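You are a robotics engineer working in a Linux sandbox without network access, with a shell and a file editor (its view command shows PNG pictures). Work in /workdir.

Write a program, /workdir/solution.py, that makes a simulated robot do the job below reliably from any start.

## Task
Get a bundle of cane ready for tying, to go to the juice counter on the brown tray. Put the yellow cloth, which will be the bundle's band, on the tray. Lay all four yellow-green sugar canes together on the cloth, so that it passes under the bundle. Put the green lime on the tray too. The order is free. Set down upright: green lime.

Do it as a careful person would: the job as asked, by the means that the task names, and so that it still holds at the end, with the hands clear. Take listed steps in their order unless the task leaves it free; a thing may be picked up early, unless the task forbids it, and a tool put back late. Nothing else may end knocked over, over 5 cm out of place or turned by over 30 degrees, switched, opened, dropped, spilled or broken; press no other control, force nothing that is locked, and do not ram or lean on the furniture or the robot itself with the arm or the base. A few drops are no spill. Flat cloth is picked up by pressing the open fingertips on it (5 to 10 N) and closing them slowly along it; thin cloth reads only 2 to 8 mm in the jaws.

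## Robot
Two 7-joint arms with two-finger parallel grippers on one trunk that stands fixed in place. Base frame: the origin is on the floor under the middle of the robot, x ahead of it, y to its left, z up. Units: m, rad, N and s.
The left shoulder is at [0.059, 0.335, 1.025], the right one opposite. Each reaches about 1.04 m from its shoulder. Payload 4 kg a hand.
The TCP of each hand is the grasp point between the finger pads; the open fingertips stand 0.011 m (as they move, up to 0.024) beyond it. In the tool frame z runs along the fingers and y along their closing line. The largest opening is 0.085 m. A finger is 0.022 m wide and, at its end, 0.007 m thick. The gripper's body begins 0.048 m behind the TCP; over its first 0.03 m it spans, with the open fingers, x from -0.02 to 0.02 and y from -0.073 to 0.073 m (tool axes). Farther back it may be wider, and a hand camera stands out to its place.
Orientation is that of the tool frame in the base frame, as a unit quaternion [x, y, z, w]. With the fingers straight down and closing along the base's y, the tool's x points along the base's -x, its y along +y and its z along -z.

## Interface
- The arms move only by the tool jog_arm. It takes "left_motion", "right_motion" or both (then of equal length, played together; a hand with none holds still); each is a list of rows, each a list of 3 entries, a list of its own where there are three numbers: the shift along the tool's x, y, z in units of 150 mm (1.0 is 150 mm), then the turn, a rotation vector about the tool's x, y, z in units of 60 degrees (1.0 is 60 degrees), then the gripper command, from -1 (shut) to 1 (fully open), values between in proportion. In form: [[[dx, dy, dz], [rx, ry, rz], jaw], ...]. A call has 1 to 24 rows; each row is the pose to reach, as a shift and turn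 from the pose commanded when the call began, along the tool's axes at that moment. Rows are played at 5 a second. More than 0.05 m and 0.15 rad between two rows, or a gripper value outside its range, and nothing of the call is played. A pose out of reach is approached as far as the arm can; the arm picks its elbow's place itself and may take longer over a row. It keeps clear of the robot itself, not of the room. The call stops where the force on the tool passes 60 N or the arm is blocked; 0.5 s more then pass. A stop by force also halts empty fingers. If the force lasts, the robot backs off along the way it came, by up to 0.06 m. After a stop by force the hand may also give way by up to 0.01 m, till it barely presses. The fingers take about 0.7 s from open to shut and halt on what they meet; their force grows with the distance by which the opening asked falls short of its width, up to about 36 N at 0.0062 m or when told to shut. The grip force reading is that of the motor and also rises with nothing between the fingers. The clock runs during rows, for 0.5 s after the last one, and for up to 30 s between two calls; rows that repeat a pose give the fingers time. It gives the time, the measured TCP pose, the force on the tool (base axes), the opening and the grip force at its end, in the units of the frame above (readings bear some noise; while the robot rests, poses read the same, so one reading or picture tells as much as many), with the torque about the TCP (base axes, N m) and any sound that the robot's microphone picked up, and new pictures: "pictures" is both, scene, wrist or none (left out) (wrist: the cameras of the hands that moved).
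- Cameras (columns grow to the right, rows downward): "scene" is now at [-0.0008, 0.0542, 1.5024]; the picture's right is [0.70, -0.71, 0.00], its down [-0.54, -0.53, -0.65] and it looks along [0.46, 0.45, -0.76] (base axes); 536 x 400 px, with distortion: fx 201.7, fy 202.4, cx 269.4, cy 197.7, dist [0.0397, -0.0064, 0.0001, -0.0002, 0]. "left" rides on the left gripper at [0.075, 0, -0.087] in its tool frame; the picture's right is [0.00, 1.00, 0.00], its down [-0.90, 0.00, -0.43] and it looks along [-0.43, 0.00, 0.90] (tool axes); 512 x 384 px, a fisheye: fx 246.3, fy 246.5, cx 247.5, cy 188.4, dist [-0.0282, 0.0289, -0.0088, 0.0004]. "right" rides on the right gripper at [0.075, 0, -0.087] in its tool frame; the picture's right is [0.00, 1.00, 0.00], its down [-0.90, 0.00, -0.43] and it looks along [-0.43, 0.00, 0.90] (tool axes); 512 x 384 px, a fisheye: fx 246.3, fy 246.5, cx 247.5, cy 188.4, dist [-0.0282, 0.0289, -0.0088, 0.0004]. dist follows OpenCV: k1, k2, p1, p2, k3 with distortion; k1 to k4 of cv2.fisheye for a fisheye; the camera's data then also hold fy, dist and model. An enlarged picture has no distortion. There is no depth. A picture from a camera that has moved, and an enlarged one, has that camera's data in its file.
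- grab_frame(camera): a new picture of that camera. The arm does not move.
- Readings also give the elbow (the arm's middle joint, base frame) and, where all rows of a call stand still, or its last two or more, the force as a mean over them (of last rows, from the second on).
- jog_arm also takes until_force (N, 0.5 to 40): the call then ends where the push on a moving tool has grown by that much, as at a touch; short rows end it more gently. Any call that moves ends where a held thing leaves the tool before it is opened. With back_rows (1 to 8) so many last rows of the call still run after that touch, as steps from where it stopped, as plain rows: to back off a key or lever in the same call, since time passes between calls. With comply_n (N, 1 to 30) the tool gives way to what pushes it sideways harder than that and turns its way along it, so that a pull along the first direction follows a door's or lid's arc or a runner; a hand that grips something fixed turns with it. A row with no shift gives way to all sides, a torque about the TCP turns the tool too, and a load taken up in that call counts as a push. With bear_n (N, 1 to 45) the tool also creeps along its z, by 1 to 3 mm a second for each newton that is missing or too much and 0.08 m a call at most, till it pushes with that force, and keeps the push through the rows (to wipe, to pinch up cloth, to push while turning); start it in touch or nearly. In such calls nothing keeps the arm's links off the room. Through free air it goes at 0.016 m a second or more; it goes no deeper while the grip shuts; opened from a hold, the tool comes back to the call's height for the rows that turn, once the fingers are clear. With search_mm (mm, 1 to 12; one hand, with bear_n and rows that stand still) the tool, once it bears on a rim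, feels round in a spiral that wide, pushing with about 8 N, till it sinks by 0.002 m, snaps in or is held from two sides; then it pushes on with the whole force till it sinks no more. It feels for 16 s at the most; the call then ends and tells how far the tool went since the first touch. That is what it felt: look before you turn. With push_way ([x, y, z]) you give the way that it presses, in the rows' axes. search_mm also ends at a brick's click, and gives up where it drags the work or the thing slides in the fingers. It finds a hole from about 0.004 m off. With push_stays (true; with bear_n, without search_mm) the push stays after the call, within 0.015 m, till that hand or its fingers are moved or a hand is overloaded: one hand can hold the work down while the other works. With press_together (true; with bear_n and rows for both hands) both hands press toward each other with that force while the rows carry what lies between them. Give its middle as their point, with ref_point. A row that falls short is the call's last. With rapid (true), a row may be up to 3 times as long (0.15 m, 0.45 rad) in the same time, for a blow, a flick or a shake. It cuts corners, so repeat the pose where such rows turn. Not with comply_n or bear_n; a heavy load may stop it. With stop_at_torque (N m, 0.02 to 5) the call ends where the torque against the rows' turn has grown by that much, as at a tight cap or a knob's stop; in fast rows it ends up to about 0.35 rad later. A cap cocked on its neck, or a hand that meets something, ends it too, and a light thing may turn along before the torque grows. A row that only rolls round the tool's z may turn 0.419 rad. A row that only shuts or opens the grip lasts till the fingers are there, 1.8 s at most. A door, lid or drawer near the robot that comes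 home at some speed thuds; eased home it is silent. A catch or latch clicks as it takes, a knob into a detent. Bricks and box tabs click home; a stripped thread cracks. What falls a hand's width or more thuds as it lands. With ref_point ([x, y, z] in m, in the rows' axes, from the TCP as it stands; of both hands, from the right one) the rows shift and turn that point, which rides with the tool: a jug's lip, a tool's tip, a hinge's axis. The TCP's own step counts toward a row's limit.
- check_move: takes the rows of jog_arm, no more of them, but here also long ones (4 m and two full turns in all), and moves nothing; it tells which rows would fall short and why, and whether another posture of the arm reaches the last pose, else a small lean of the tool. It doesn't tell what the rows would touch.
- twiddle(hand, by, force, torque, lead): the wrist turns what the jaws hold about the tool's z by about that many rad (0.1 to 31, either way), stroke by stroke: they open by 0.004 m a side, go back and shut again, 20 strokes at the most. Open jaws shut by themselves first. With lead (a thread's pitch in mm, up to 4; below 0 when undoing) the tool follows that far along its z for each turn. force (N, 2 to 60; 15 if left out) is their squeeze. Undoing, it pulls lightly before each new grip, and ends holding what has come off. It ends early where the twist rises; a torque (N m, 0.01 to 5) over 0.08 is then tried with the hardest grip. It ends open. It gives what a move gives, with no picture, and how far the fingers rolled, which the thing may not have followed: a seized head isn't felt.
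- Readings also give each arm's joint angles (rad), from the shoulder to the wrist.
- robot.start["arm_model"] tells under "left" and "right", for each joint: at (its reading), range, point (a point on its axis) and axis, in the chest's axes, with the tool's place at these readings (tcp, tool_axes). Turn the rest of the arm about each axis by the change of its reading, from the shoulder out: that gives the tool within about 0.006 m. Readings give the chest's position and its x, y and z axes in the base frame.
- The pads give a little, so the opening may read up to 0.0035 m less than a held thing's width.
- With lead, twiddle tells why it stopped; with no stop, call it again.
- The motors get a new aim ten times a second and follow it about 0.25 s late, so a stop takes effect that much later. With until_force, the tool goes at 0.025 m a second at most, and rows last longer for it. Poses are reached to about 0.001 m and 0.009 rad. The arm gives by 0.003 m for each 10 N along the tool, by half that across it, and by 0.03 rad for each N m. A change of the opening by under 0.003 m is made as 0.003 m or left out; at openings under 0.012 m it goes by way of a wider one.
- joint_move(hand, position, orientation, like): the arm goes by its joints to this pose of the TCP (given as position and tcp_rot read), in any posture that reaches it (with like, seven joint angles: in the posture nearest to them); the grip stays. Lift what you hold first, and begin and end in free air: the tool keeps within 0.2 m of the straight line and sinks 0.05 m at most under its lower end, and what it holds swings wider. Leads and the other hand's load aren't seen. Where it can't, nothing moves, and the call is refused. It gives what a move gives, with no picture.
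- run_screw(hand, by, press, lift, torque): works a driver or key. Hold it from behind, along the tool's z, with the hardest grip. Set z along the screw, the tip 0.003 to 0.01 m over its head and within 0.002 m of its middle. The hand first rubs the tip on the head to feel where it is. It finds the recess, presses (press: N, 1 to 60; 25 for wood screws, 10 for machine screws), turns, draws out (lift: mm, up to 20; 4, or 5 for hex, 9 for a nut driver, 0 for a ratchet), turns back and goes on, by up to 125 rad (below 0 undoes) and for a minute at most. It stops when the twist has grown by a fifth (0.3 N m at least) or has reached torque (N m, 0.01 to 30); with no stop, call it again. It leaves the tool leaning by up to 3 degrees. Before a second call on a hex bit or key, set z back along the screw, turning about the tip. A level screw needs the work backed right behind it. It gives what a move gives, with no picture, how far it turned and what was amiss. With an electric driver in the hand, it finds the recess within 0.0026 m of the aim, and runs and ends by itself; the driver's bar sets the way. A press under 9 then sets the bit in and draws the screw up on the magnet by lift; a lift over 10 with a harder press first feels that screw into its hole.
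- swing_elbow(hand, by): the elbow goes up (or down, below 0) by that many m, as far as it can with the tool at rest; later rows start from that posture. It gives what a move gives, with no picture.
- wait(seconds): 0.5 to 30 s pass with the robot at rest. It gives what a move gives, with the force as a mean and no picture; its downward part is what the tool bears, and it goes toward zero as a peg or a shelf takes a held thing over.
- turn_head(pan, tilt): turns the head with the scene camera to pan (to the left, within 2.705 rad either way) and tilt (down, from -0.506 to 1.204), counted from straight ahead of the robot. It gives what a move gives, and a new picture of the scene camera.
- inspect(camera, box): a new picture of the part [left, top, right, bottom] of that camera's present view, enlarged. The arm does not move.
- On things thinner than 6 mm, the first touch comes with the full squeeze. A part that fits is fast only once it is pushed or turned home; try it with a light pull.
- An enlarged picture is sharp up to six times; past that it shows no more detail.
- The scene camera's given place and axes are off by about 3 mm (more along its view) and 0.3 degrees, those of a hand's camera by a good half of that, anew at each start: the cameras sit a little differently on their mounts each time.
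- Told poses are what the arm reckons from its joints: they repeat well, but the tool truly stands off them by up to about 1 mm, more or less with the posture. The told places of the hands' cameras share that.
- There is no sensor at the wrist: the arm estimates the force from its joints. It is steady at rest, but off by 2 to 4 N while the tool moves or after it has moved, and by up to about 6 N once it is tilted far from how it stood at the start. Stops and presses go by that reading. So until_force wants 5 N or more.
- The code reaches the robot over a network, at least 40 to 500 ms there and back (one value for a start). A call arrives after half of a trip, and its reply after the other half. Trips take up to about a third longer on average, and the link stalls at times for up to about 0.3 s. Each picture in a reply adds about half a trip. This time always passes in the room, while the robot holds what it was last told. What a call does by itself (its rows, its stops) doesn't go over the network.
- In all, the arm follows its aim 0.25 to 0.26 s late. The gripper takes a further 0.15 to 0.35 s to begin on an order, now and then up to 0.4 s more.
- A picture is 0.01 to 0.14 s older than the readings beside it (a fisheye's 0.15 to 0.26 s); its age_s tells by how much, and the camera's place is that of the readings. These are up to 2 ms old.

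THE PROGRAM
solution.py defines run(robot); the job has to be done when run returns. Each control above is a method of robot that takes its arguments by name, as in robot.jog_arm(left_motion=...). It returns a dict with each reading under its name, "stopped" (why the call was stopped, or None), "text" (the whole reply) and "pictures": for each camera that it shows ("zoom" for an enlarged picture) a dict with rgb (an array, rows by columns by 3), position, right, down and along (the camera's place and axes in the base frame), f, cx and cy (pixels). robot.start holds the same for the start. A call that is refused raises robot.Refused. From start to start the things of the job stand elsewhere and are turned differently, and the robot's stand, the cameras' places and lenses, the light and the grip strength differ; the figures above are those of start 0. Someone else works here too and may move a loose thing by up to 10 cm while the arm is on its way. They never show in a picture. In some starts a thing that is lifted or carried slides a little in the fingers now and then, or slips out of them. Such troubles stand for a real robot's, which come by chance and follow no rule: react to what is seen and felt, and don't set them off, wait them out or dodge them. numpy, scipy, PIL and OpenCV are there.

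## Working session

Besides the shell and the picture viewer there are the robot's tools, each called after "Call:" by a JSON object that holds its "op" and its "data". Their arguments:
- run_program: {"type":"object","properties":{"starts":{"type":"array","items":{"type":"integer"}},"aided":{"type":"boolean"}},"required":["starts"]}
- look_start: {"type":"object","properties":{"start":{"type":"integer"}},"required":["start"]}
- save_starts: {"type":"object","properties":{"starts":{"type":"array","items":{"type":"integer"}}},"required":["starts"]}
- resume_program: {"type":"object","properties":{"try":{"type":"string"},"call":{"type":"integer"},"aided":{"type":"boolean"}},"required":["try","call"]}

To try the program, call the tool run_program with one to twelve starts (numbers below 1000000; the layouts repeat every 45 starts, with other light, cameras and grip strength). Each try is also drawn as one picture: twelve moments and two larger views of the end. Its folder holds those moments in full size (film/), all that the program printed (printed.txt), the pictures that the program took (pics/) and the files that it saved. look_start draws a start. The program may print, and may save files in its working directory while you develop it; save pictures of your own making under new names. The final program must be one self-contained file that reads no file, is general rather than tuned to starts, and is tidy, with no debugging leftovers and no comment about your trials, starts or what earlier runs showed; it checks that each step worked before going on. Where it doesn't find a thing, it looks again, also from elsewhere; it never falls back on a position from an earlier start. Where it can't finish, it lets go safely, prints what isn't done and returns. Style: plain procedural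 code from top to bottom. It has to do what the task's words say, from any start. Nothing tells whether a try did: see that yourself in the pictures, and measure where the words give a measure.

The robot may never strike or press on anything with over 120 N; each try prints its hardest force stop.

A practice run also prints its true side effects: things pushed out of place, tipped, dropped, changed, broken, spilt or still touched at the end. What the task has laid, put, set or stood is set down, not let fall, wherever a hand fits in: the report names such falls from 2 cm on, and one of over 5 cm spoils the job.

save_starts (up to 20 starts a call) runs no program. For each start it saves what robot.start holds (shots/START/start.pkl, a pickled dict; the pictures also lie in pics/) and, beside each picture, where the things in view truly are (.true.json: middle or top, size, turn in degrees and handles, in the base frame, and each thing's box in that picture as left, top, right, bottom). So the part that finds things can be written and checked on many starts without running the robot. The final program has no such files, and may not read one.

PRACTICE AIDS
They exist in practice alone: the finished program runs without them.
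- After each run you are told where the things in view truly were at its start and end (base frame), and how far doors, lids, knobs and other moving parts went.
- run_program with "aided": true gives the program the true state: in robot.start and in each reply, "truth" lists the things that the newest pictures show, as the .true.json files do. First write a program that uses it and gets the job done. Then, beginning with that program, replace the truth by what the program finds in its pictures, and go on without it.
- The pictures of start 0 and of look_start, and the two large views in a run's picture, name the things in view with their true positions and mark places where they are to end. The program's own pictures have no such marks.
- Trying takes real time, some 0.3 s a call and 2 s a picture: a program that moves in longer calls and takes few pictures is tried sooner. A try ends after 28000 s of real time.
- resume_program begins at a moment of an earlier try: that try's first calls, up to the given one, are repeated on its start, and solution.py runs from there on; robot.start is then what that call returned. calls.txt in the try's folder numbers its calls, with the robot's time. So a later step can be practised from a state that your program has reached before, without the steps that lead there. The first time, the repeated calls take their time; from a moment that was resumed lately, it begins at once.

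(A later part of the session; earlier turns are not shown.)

View /workdir/runs/035_start227/film.png

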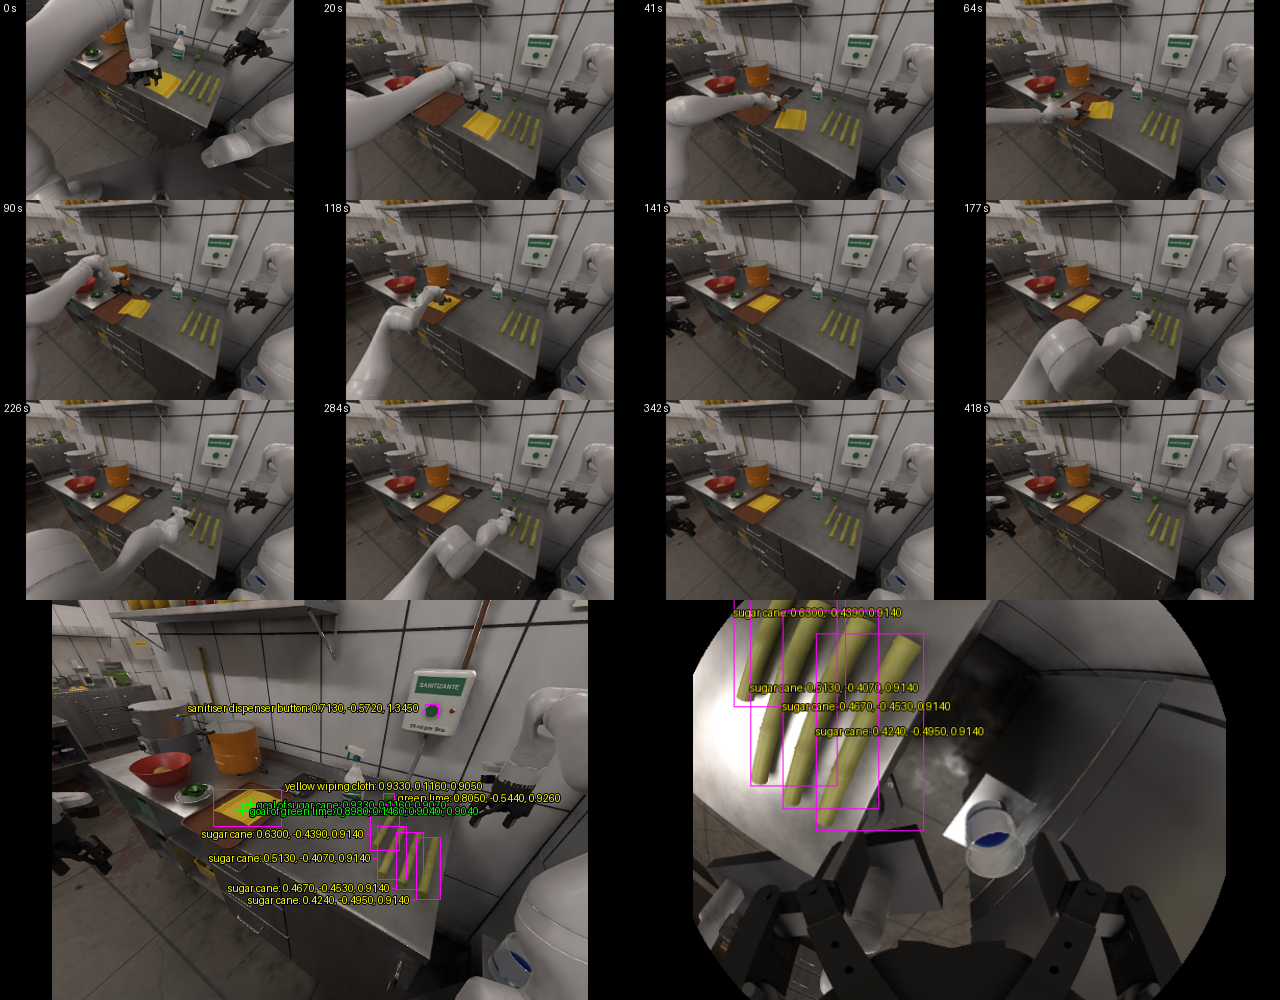

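```bash
cd /workdir && ls runs/035_start227/pics | grep png | head -24 | tr '\n' ' '; for r in 225 233 235 239; do echo "== $r"; grep -B7 -A1 "left the tool; the comm" runs/035_start$r/log.txt | grep -v "^   [@#]" | cut -c1-200; done
```

```text
000_left.png 000_right.png 000_scene.png 003_scene.png 008_left.png 009_left.png 015_left.png 016_left.png 018_left.png 027_left.png 028_left.png 034_left.png 036_left.png 037_left.png 038_left.png 040_left.png 041_left.png 042_left.png 044_left.png 045_left.png 046_left.png 056_left.png 062_left.png 063_left.png == 225
96 278.9 bring<stand_lime l p=[0.166, 0.829, 0.997] w=0.0683 F=[0.1, 1.1, 0.9] q=[-1.2, 0.3, 0.1, 1.7, 0.1, 0.9, -0.5] 
97 280.5 bring<stand_lime l p=[0.167, 0.828, 0.997] w=0.0683 F=[0.3, 1.6, 1.1] q=[-1.2, 0.3, 0.1, 1.7, 0.1, 0.9, -0.5] 
98 284.0 feel_to<grasp l p=[0.166, 0.831, 0.932] w=0.0683 F=[0.3, 0.6, 1.2] q=[-1.2, 0.4, 0.1, 1.8, 0.1, 0.7, -0.5] 
99 285.4 set_jaws<grasp<bring l p=[0.167, 0.831, 0.933] w=0.0490 F=[0.4, 0.5, 2.7] q=[-1.2, 0.4, 0.1, 1.8, 0.1, 0.7, -0.5] 
100 291.4 carry<bring l p=[0.579, 0.338, 0.977] w=0.0384 F=[0.9, 1.0, 1.2] q=[-0.4, 0.4, -0.5, 1.6, 0.3, 0.9, -0.3] row 24 (left hand): the held thing left the tool; the commanded pose is now the meas
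   !! stopped in row 24 (left hand): the held thing left the tool; the commanded pose is now the measured one; looking again
101 292.2 look_at_tray<g l p=[0.579, 0.338, 0.996] w=0.0384 F=[-1.2, 0.2, 1.3] q=[-0.4, 0.4, -0.5, 1.6, 0.3, 0.9, -0.3] row 1 (left hand): the held thing left the tool; the commanded pose is now the m
   !! stopped in row 1 (left hand): the held thing left the tool; the commanded pose is now the measured one; looking again
102 296.2 look_at_tray<g l p=[0.294, 0.688, 1.118] w=0.0847 F=[0.2, 0.2, 0.7] q=[-1.1, 0.3, -0.2, 1.3, 0.0, 1.6, 0.2] 
--
120 348.0 bring<stand_lime l p=[0.167, 0.828, 0.997] w=0.0680 F=[0.4, 1.5, 0.6] q=[-1.2, 0.3, 0.1, 1.7, 0.1, 0.9, -0.5] 
121 349.6 bring<stand_lime l p=[0.168, 0.828, 0.997] w=0.0680 F=[0.2, 1.7, 1.0] q=[-1.2, 0.3, 0.1, 1.7, 0.1, 0.9, -0.5] 
122 353.1 feel_to<grasp l p=[0.167, 0.83, 0.932] w=0.0680 F=[0.7, 0.5, 0.8] q=[-1.2, 0.4, 0.1, 1.8, 0.2, 0.7, -0.6] 
123 354.7 set_jaws<grasp<bring l p=[0.168, 0.83, 0.933] w=0.0483 F=[1.0, 0.1, 1.9] q=[-1.2, 0.4, 0.1, 1.8, 0.2, 0.7, -0.6] 
124 360.5 carry<bring l p=[0.58, 0.338, 0.98] w=0.0381 F=[-0.5, -0.1, 0.1] q=[-0.4, 0.4, -0.5, 1.6, 0.3, 0.9, -0.4] row 24 (left hand): the held thing left the tool; the commanded pose is now the meas
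   !! stopped in row 24 (left hand): the held thing left the tool; the commanded pose is now the measured one; looking again
125 364.4 look_at_tray<g l p=[0.274, 0.71, 1.119] w=0.0853 F=[1.1, 0.2, 1.6] q=[-1.2, 0.3, -0.2, 1.3, 0.1, 1.6, 0.2] 
== 233
45 131.2 bring<place_lime l p=[0.717, -0.209, 0.987] w=0.0684 F=[-1.8, 2.4, 2.1] q=[0.8, 1.0, 0.4, 0.7, -0.4, 0.8, 0.2] 
46 132.5 bring<place_lime l p=[0.718, -0.21, 0.987] w=0.0684 F=[-0.8, 1.9, 0.8] q=[0.8, 1.0, 0.3, 0.7, -0.4, 0.8, 0.2] 
47 135.8 feel_to<grasp l p=[0.737, -0.226, 0.927] w=0.0684 F=[-1.5, 1.1, 2.4] q=[0.8, 1.1, 0.3, 0.6, -0.4, 0.8, 0.2] 
48 137.0 set_jaws<grasp<bring l p=[0.736, -0.226, 0.927] w=0.0492 F=[-0.4, 1.4, 2.4] q=[0.8, 1.1, 0.3, 0.6, -0.4, 0.8, 0.2] 
49 139.0 carry<bring l p=[0.782, -0.127, 0.974] w=0.0384 F=[-0.8, 1.9, 0.1] q=[0.7, 1.0, 0.4, 0.7, -0.4, 0.9, 0.2] row 6 (left hand): the held thing left the tool; the commanded pose is now the measur
   !! stopped in row 6 (left hand): the held thing left the tool; the commanded pose is now the measured one; looking again
50 141.9 look_at_tray<g l p=[0.791, 0.14, 1.121] w=0.0852 F=[-1.5, 0.5, 1.5] q=[0.2, 0.8, 0.2, 0.6, -0.5, 1.3, 0.7] 
--
200 551.0 bring<stand_lime l p=[0.901, 0.186, 0.991] w=0.0680 F=[-0.1, 2.0, 0.8] q=[0.1, 1.0, -0.3, 0.7, 0.5, 0.9, -0.5] 
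201 552.4 bring<stand_lime l p=[0.901, 0.188, 0.991] w=0.0680 F=[-0.2, 2.1, 0.4] q=[0.1, 1.0, -0.3, 0.7, 0.5, 0.9, -0.5] 
202 556.0 feel_to<grasp l p=[0.928, 0.188, 0.932] w=0.0680 F=[-0.6, 1.9, 0.1] q=[0.1, 1.1, -0.3, 0.6, 0.6, 0.8, -0.5] 
203 557.4 set_jaws<grasp<bring l p=[0.928, 0.189, 0.933] w=0.0476 F=[-0.6, 1.8, 0.7] q=[0.1, 1.1, -0.3, 0.6, 0.6, 0.8, -0.5] 
204 562.5 carry<bring l p=[0.585, -0.181, 0.98] w=0.0352 F=[-1.6, -0.4, -0.2] q=[0.5, 0.7, -0.5, 1.4, 0.7, 0.5, -0.5] row 22 (left hand): the held thing left the tool; the commanded pose is now the me
   !! stopped in row 22 (left hand): the held thing left the tool; the commanded pose is now the measured one; looking again
205 565.6 look_at_tray<g l p=[0.76, 0.088, 1.124] w=0.0848 F=[-1.9, 1.4, 2.0] q=[0.0, 0.8, -0.8, 0.6, 0.4, 1.3, 0.3] 
--
260 732.2 bring<place_lime l p=[0.568, -0.156, 0.987] w=0.0684 F=[-1.7, 1.4, 0.2] q=[0.7, 0.6, -0.1, 1.5, 0.1, 0.4, -0.1] 
261 733.5 bring<place_lime l p=[0.568, -0.157, 0.987] w=0.0684 F=[-1.0, 1.2, 1.4] q=[0.7, 0.6, -0.1, 1.5, 0.2, 0.4, -0.1] 
262 736.8 feel_to<grasp l p=[0.587, -0.175, 0.927] w=0.0684 F=[-1.3, 3.2, 0.7] q=[0.7, 0.7, -0.1, 1.5, 0.2, 0.3, -0.1] 
263 738.5 set_jaws<grasp<bring l p=[0.587, -0.175, 0.928] w=0.0460 F=[-1.0, 3.0, 1.3] q=[0.7, 0.7, -0.1, 1.5, 0.2, 0.3, -0.1] 
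264 740.6 carry<bring l p=[0.693, -0.063, 0.973] w=0.0372 F=[-0.2, 3.4, 0.3] q=[0.5, 0.7, -0.1, 1.3, 0.1, 0.5, -0.0] row 8 (left hand): the held thing left the tool; the commanded pose is now the meas
   !! stopped in row 8 (left hand): the held thing left the tool; the commanded pose is now the measured one; looking again
265 743.3 look_at_tray<g l p=[0.774, 0.115, 1.123] w=0.0848 F=[-1.3, 0.4, 1.4] q=[0.1, 0.8, -0.4, 0.6, -0.0, 1.3, 0.5] 
== 235
144 396.6 look<stand_lime r p=[0.578, -0.069, 1.038] w=0.0848 F=[0.8, 1.5, -0.7] q=[0.5, 0.4, 0.0, 1.4, -0.0, 1.0, 0.0] 
145 402.3 tilt_lime<stand_lime r p=[0.59, -0.066, 0.993] w=0.0680 F=[-0.5, 2.4, -0.9] q=[0.2, 0.8, -0.6, 0.9, 0.4, 1.5, 2.9] 
146 403.3 tilt_lime<stand_lime r p=[0.59, -0.066, 0.993] w=0.0680 F=[-0.5, 2.1, -0.8] q=[0.2, 0.8, -0.6, 0.9, 0.4, 1.5, 2.9] 
147 406.7 feel_to<grasp r p=[0.59, -0.067, 0.928] w=0.0680 F=[1.6, 0.5, -0.7] q=[0.2, 0.8, -0.6, 1.1, 0.5, 1.3, 2.8] 
148 408.5 set_jaws<grasp<tilt_lime r p=[0.59, -0.067, 0.929] w=0.0465 F=[1.9, 0.2, -0.3] q=[0.2, 0.8, -0.6, 1.1, 0.5, 1.3, 2.8] 
149 411.9 carry<tilt_lime r p=[0.59, -0.064, 0.975] w=0.0380 F=[-0.6, 2.2, -1.5] q=[-0.1, 0.7, -0.5, 1.4, -0.2, 1.0, 1.7] row 15 (right hand): the held thing left the tool; the commanded pose is now t
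   !! stopped in row 15 (right hand): the held thing left the tool; the commanded pose is now the measured one; looking again
150 413.1 untwist<run l p=[0.41, 0.57, 1.11] w=0.0851 F=[1.0, 0.0, 0.9] q=[0.3, 0.7, 1.7, 1.4, 2.4, -1.8, -2.0] 
== 239
226 628.8 look<lime_lean r p=[0.546, -0.217, 1.039] w=0.0852 F=[0.7, 0.3, 0.2] q=[0.0, 0.3, -0.2, 1.5, 0.1, 1.1, -0.1] 
   !! LEAN 67 toward 142, counter, truly 76
227 633.7 tilt_lime<stand_lime r p=[0.554, -0.216, 0.993] w=0.0681 F=[0.3, -0.9, 0.3] q=[-0.2, 0.6, -0.7, 1.3, 0.4, 1.3, 1.9] 
228 636.9 feel_to<grasp r p=[0.554, -0.216, 0.928] w=0.0681 F=[1.0, 0.2, 0.2] q=[-0.2, 0.7, -0.7, 1.5, 0.4, 1.2, 1.9] 
229 638.8 set_jaws<grasp<tilt_lime r p=[0.554, -0.217, 0.928] w=0.0459 F=[1.2, -0.4, 0.4] q=[-0.2, 0.7, -0.7, 1.5, 0.4, 1.2, 1.9] 
230 644.3 carry<tilt_lime r p=[0.557, -0.21, 0.974] w=0.0372 F=[-0.7, 1.5, -0.6] q=[0.9, 0.6, 0.2, 1.9, 1.2, 1.0, -1.9] row 24 (right hand): the held thing left the tool; the commanded pose is now the
   !! stopped in row 24 (right hand): the held thing left the tool; the commanded pose is now the measured one; looking again
231 648.5 untwist<run r p=[0.366, -0.62, 1.11] w=0.0849 F=[0.6, -1.4, -1.5] q=[-0.5, 0.3, 0.4, 1.4, -0.1, 1.5, 0.6] 
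--
259 723.0 look<lime_lean r p=[0.554, -0.213, 1.039] w=0.0849 F=[1.1, 0.9, -0.1] q=[0.1, 0.3, -0.2, 1.5, 0.1, 1.1, -0.1] 
   !! LEAN 71 toward 162, counter, truly 76
260 728.3 tilt_lime<stand_lime r p=[0.561, -0.213, 0.992] w=0.0681 F=[-0.2, -1.1, 0.2] q=[-0.2, 0.7, -0.8, 1.3, 0.5, 1.4, 2.3] 
261 731.5 feel_to<grasp r p=[0.562, -0.211, 0.928] w=0.0681 F=[-0.3, -0.1, 0.7] q=[-0.2, 0.7, -0.8, 1.4, 0.5, 1.2, 2.2] 
262 732.9 set_jaws<grasp<tilt_lime r p=[0.562, -0.211, 0.929] w=0.0465 F=[-0.3, 0.3, 0.9] q=[-0.2, 0.7, -0.8, 1.4, 0.5, 1.2, 2.2] 
263 737.2 carry<tilt_lime r p=[0.559, -0.212, 0.975] w=0.0381 F=[0.1, 0.8, 0.0] q=[0.6, 0.5, -0.0, 1.8, 0.9, 1.0, -0.7] row 20 (right hand): the held thing left the tool; the commanded pose is now the
   !! stopped in row 20 (right hand): the held thing left the tool; the commanded pose is now the measured one; looking again
264 738.5 untwist<run l p=[0.479, 0.398, 1.11] w=0.0852 F=[1.0, 1.0, 3.2] q=[-0.9, 0.5, -1.2, 1.3, 0.5, 1.6, 0.0] 
```

```bash
cd /workdir && ls && ls dev src && wc -l src/* && cat src/1_head.py
```

```text
dev
pics
runs
shots
solution.py
src
src_009
start0
dev:
build.sh
cloth_only.py
cloth_var.py
col.py
debug.py
e1.py
e10.py
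e2.py
e3.py
e4.py
e5.py
e6.py
e7.py
e8.py
e9.py
faults.py
gm.py
gm2.py
last.sh
lib.py
mock.py
mock0.py
mont.py
open.py
peel0.py
peel1.py
peel2.py
peel3.py
peel4.py
peel5.py
peel6.py
pv.py
rp.py
solution_009.py
solution_026.py
solution_032.py
t15.py
tab.py
tab2.py
tc.py
td.py
tf.py
tfar.py
tip.py
tp.py
tplan.py
tturn.py
tw.py

src:
1_head.py
2_see.py
3_job.py
  358 src/1_head.py
  339 src/2_see.py
  677 src/3_job.py
 1374 total
"""Get a bundle of cane ready for tying.

The cloth is drawn onto the tray by one corner and squared up, the lime is set down beside it, and
the four canes are laid across the cloth and pushed together. What the hand at the tray cannot reach
is first brought nearer by the other hand. The tray is looked at after every step, and what is seen
there decides the next one. Last, the patches on the lime's peel show whether it has to be stood up.

Lengths are in m and angles in rad, in the base frame. A thing is a dict with its "kind", its middle
"at" and its "yaw", the direction of its first size. A waypoint is (position, rotation, opening).
"""
from itertools import permutations

import cv2
import numpy as np
from scipy.ndimage import gaussian_filter1d
from scipy.optimize import least_squares
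from scipy.spatial.transform import Rotation

UP = np.array([0.0, 0.0, 1.0])

# The things
COUNTER = 0.90
TRAY_FLOOR = COUNTER + 0.004
TRAY_RIM = COUNTER + 0.018
RIM_WIDTH = 0.0205
CLOTH_THICKNESS = 0.0015
CANE_RADIUS = 0.0145
LIME_RADIUS = 0.026
CANES = 4
HALF_SIZE = {"tray": (0.2065, 0.1565), "cloth": (0.11, 0.11), "cane": (0.13, CANE_RADIUS),
             "lime": (LIME_RADIUS, LIME_RADIUS), "bottle": (0.03, 0.055),
             "nozzle": (0.022, 0.011), "spout": (0.11, 0.011), "dispenser": (0.06, 0.085), "wall": (0.05, 2.0)}
HEIGHTS = {"tray": (0, 0.91), "cane": (0, 0.92), "bottle": (0, 1.17), "nozzle": (1.09, 1.2), "spout": (1.145, 1.3),
           "dispenser": (1.26, 1.5), "wall": (0, 2.0)}

# How yellow the upright lime's peel is, from 0 to 9: rings from top to bottom, each from -x round by -y
PEEL = np.array([list(ring) for ring in """
    222222222222222222222222 332221112233332212222333 542111112234443222244555 653111111223333222345555
    542101111124322233333444 421111222245311244221234 211112554553111255421112 111224777652111355531111
    112345898752111355431111 113467899753111233211111 234578887643211111111122 445556655544332222222233
    """.split()], np.float32)
LYING_LEAN = 1.33  # at which a tipped lime rests on its side
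MOST_LEAN = 0.4  # from which it falls back onto its base

# The dispenser on the wall, whose spout juts out low over the counter
BUTTON_HEIGHT = 1.345
SIGN_ABOVE_BUTTON = 0.076
BEHIND_BUTTON = {"nozzle": -0.14, "spout": -0.02, "dispenser": 0.055, "wall": 0.16}

# The robot
SIDE = {"left": 1, "right": -1}
OTHER = {"left": "right", "right": "left"}
WRIST_TO_TCP = 0.309
WRIST_REACH = (0.27, 0.71)
STRETCHED_REACH = 0.733
LEAST_TILT, MOST_TILT, STRETCHED_TILT = 0.15, 1.15, 1.25
FULL_OPENING = 0.085
HALF_FINGER = 0.011
FINGER_THICKNESS = 0.007
CAMERA_AT = np.array([0.075, 0.0, -0.087])
CAMERA_ALONG = np.array([-0.43, 0.0, 0.90])
HAND_BALLS = np.array([  # x, y, z in the tool frame and radius: fingers, knuckles, cameras, body, wrist
    (0, -0.035, 0.005, 0.012), (0, 0.035, 0.005, 0.012), (0, -0.052, -0.04, 0.018), (0, 0.052, -0.04, 0.018),
    (0, -0.052, -0.08, 0.018), (0, 0.052, -0.08, 0.018), (0.083, 0, -0.101, 0.019), (0.06, -0.03, -0.155, 0.019),
    (0.06, 0, -0.155, 0.019), (0.06, 0.03, -0.155, 0.019), (-0.036, 0, -0.104, 0.024), (0, 0, -0.125, 0.04),
    (0, 0, -0.17, 0.04), (0, 0, -0.215, 0.04), (0, 0, -0.26, 0.046), (0, 0, -0.31, 0.06)])

# The handling
TRAVEL_HEIGHT = COUNTER + 0.1
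CARRY_LIFT = 0.046
SAFE_GAP = 0.025
LEAST_ROOM = -0.02  # the boxes and balls that stand for the things and the hand are generous
GRIP_TILT = 0.3
SLOT_PITCH = 0.042  # a cane and room for a finger
PINCH_INSET = 0.028
PINCH_LIFT = 0.06
ENTRY_SKEW = 0.4
ENTRY_DEPTH = {1: 0.07, -1: 0.04}

state = {}  # the last reading, the things as last seen, and counts of the attempts made


class Trouble(Exception):
    """A step went wrong: the hands let go and the counter is looked at anew."""


# ---------------------------------------------------------------- geometry

def unit(heading):
    return np.array([np.cos(heading), np.sin(heading), 0.0])


def heading_of(vector):
    return float(np.arctan2(vector[1], vector[0]))


def wrap(angle, period=2 * np.pi):
    return (angle + period / 2) % period - period / 2


def at_height(point, z):
    return np.array([point[0], point[1], z])


def apart(a, b):
    return float(np.hypot(a[0] - b[0], a[1] - b[1]))


def local(points, origin, heading):
    """Offsets of points from the origin: along the heading, and to its left."""
    offset = np.asarray(points)[..., :2] - origin[:2]
    return offset @ unit(heading)[:2], offset @ unit(heading + np.pi / 2)[:2]


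def box_distance(points, thing):
    """Distance of points from a thing's outline seen from above; below 0 inside."""
    along, across = local(points, thing["at"], thing["yaw"])
    half = HALF_SIZE[thing["kind"]]
    dx, dy = np.abs(along) - half[0], np.abs(across) - half[1]
    return np.hypot(np.maximum(dx, 0), np.maximum(dy, 0)) + np.minimum(np.maximum(dx, dy), 0)


def obstacle_distance(points, thing):
    """Like box_distance, but of the tray only the rim counts, with a margin."""
    distance = box_distance(points, thing)
    return np.abs(distance + RIM_WIDTH / 2) - RIM_WIDTH / 2 - 0.004 if thing["kind"] == "tray" else distance


def gap(thing, other):
    """Free space between a cane or the lime and another thing."""
    length, radius = HALF_SIZE[thing["kind"]]
    axis = thing["at"] + np.linspace(-1, 1, 25)[:, None] * (length - radius) * unit(thing["yaw"])
    return box_distance(axis, other).min() - radius


def on_tray(point, margin=0.0):
    return state["tray"] is not None and box_distance(point, state["tray"]) < -margin


def support_height(point):
    return TRAY_FLOOR if on_tray(point) else COUNTER


# ---------------------------------------------------------------- moving

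def pose(hand):
    reading = state["reading"]
    return np.array(reading[hand + "_position"]), Rotation.from_quat(reading[hand + "_tcp_rot"]).as_matrix()


def opening_of(hand):
    return state["reading"][hand + "_opening"]


def holds(hand):
    """Whether something keeps the jaws wider than they were told."""
    asked = state["jaw"][hand]
    return opening_of(hand) > asked + (0.004 if asked else 0.0003)


def radial(hand, point):
    return heading_of(point - state["shoulder"][hand])


def tool_frame(heading, tilt):
    """Fingers down, leaning forward along the heading and closing across it; the camera is on top."""
    return Rotation.from_euler("ZY", [heading, -tilt]).as_matrix() @ np.diag([1.0, -1.0, -1.0])


def fingertip_reach(opening):
    """How far the fingertips stand beyond the TCP."""
    return float(np.interp(opening, [0, 0.03, 0.05, 0.07, 0.085], [0.0237, 0.023, 0.0205, 0.016, 0.011]))


def tips_at(point, rotation, opening):
    """Waypoint with the lowest edge of the fingertips at the point."""
    drop = HALF_FINGER * abs(rotation[2, 0]) + (opening / 2 + FINGER_THICKNESS) * abs(rotation[2, 1])
    return point - fingertip_reach(opening) * rotation[:, 2] + drop * UP, rotation, opening


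def raised(waypoint, height):
    return waypoint[0] + height * UP, waypoint[1], waypoint[2]


def here(hand):
    return (*pose(hand), state["jaw"][hand])


def wrist_of(position, rotation):
    return position - WRIST_TO_TCP * rotation[:, 2]


def reaches(hand, position, rotation, farthest=WRIST_REACH[1]):
    return WRIST_REACH[0] < np.linalg.norm(wrist_of(position, rotation) - state["shoulder"][hand]) < farthest


def least_tilt(hand, point, heading, lowest=LEAST_TILT):
    """The least tilt at which the fingers get to the point and a little above it; inf if none will do."""
    for tilt in np.arange(lowest, MOST_TILT, 0.02):
        rotation = tool_frame(heading, tilt)
        if reaches(hand, point + 0.05 * UP - 0.015 * rotation[:, 2], rotation):
            return tilt
    return np.inf


def looking_at(hand, target, heading, liked_tilt, distance):
    """Waypoint with the target in the middle of the hand's picture.

    The wrist keeps well away from the shoulder's axis, near which the arm would wind up.
    """
    options = []
    for tilt in np.arange(0, MOST_TILT + 0.15, 0.03):
        rotation = tool_frame(heading, tilt)
        position = target - rotation @ (distance * CAMERA_ALONG + CAMERA_AT)
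        cramped = max(0, 0.43 - apart(wrist_of(position, rotation), state["shoulder"][hand]))
        cost = abs(tilt - liked_tilt) + 10 * cramped if reaches(hand, position, rotation) else 10 - tilt
        options.append((cost, (position, rotation, FULL_OPENING)))
    return min(options, key=lambda option: option[0])[1]


def standby(hand):
    """Waypoint out of the head's view of the counter, and far from the wall."""
    position = state["shoulder"][hand] + 0.42 * unit(state["ahead"] + 0.45 * SIDE[hand])
    return at_height(position, COUNTER + 0.21), tool_frame(state["ahead"], 0.0), FULL_OPENING


def ball_centres(waypoint):
    return waypoint[0] + HAND_BALLS[:, :3] @ waypoint[1].T


def clearances(path, things):
    """Free space between the hand and the things, every centimetre along a path."""
    centres = np.concatenate([np.linspace(ball_centres(a), ball_centres(b), int(np.linalg.norm(b[0] - a[0]) / 0.01) + 2)
                              for a, b in zip(path, path[1:])])
    gaps = np.ones(len(centres))
    for thing in things:
        low, high = HEIGHTS[thing["kind"]]
        level, upright = obstacle_distance(centres, thing), np.maximum(low - centres[..., 2], centres[..., 2] - high)
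        outside = np.hypot(np.maximum(level, 0), np.maximum(upright, 0)) + np.minimum(np.maximum(level, upright), 0)
        gaps = np.minimum(gaps, (outside - HAND_BALLS[:, 3]).min(axis=1))
    return gaps


def tall_things():
    return state["fixtures"] + ([state["bottle"]] if state["bottle"] else [])


def drawn_forward(points):
    """The shift, straight away from the wall, that brings the points in front of the spout."""
    if not state["fixtures"]:
        return np.zeros(3)
    nozzle = state["fixtures"][0]
    return -max(0, np.max(local(points, nozzle["at"], nozzle["yaw"])[0]) + 0.07) * unit(nozzle["yaw"])


def ways_out(waypoint, height):
    """Ways up to that height: straight up, up and then away from the wall, or away and then up."""
    position, rotation, opening = waypoint
    up, away = max(0, height - position[2]) * UP, drawn_forward(ball_centres(waypoint))
    clear = np.minimum(up, 0.01)
    return [[(position + shift, rotation, opening) for shift in shifts]
            for shifts in ((0, up), (0, up, up + away), (0, clear, clear + away, up + away))]


def way_to(hand, waypoint, height=TRAVEL_HEIGHT):
    """Path to a waypoint over the low things and round the tall ones."""
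    def cost(path):
        gaps = clearances(path, tall_things())
        return np.maximum(0, SAFE_GAP + 0.01 - gaps).sum() + 1e-4 * len(gaps)

    path = min((out + back[::-1] for out in ways_out(here(hand), height) for back in ways_out(waypoint, height)),
               key=cost)
    return [b for a, b in zip(path, path[1:-1]) if np.linalg.norm(b[0] - a[0]) > 0.003] + [waypoint]


def rows_along(hand, path, step):
    """The path cut into short rows; the tool rolls the way that suits its last joint."""
    position, rotation = pose(hand)
    joint = state["reading"][hand + "_joint angles"][6]
    rows = []
    for goal, goal_rotation, opening in path:
        turn = Rotation.from_matrix(rotation.T @ goal_rotation)
        roll = min(2 * np.arctan2(*turn.as_quat()[2:]) + 2 * np.pi * np.arange(-1, 2),
                   key=lambda angle: abs(joint + SIDE[hand] * angle) + 0.5 * abs(angle))
        swing = (turn * Rotation.from_rotvec([0, 0, -roll])).as_rotvec()
        count = int(max(np.linalg.norm(goal - position) / step, np.hypot(np.linalg.norm(swing), roll) / 0.14)) + 1
        for share in np.arange(1, count + 1) / count:
            part = Rotation.from_rotvec(share * swing) * Rotation.from_rotvec([0, 0, share * roll])
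            rows.append((position + share * (goal - position), rotation @ part.as_matrix(), opening))
        position, rotation, joint = goal, goal_rotation, joint + SIDE[hand] * roll
    return rows


def jog_row(base, row):
    return [(base[1].T @ (row[0] - base[0]) / 0.15).tolist(),
            (Rotation.from_matrix(base[1].T @ row[1]).as_rotvec() / np.radians(60)).tolist(),
            float(np.clip(2 * row[2] / FULL_OPENING - 1, -1, 1))]


def move(robot, paths, step=0.045, pictures="none", miss=0.03, **guard):
    """Take each hand in paths through its waypoints. Only a guarded move may end early."""
    rows = {hand: rows_along(hand, path, step) for hand, path in paths.items()}
    count = max(map(len, rows.values())) + (0 if guard else 2)
    rows = {hand: rows[hand] + rows[hand][-1:] * (count - len(rows[hand])) for hand in rows}
    base = {hand: pose(hand) for hand in rows}
    for first in range(0, count, 24):
        last = min(first + 24, count)
        motions = {hand + "_motion": [jog_row(base[hand], row) for row in rows[hand][first:last]] for hand in rows}
        reply = state["reading"] = robot.jog_arm(**motions, pictures=pictures if last == count else "none", **guard)
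        base = {hand: rows[hand][last - 1] for hand in rows}
        state["jaw"].update({hand: base[hand][2] for hand in rows})
        if reply["stopped"] and guard:
            return
        if reply["stopped"]:
            raise Trouble(reply["stopped"])
    for hand in rows:
        if not guard and np.linalg.norm(pose(hand)[0] - base[hand][0]) > miss:
            raise Trouble(f"the {hand} hand fell short")


def untwist(robot, hand):
    """Bring an arm back to its plain posture, elbow up, if its joints have wound away from that."""
    def plain(position, rotation):
        return [-SIDE[hand] * radial(hand, wrist_of(position, rotation)), 0.5, 0, 1.4, 0, 1.0, 0]

    joints = np.array(state["reading"][hand + "_joint angles"])
    if joints[1] > 0 and joints[5] > 0.25 and np.abs(joints - plain(*pose(hand)))[[0, 2, 4]].max() < 1.0:
        return
    position, rotation, _ = standby(hand)
    move(robot, {hand: way_to(hand, standby(hand))}, miss=np.inf)
    try:
        state["reading"] = robot.swing_elbow(hand=hand, by=0.3)
        state["reading"] = robot.joint_move(hand=hand, position=position.tolist(), like=plain(position, rotation),
                                            orientation=Rotation.from_matrix(rotation).as_quat().tolist())
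    except robot.Refused as refusal:
        print(f"the {hand} arm keeps its posture: {refusal}")


def set_jaws(robot, hand, opening):
    """Open or shut the jaws on the spot, and give them time to get there."""
    row = (*pose(hand), opening)
    state["reading"] = robot.jog_arm(**{hand + "_motion": [jog_row(row, row)]}, pictures="none")
    state["jaw"][hand] = opening


def feel_to(robot, hand, waypoint, slack):
    """Go on gently until the tool touches, and return how far short of the waypoint that was.

    The force reading wanders, so a touch more than slack before it is tried once more, a little harder.
    """
    for force in (5, 8):
        move(robot, {hand: [waypoint]}, step=0.005, until_force=force)
        short = np.linalg.norm(pose(hand)[0] - waypoint[0])
        if short < slack:
            break
    return short
```

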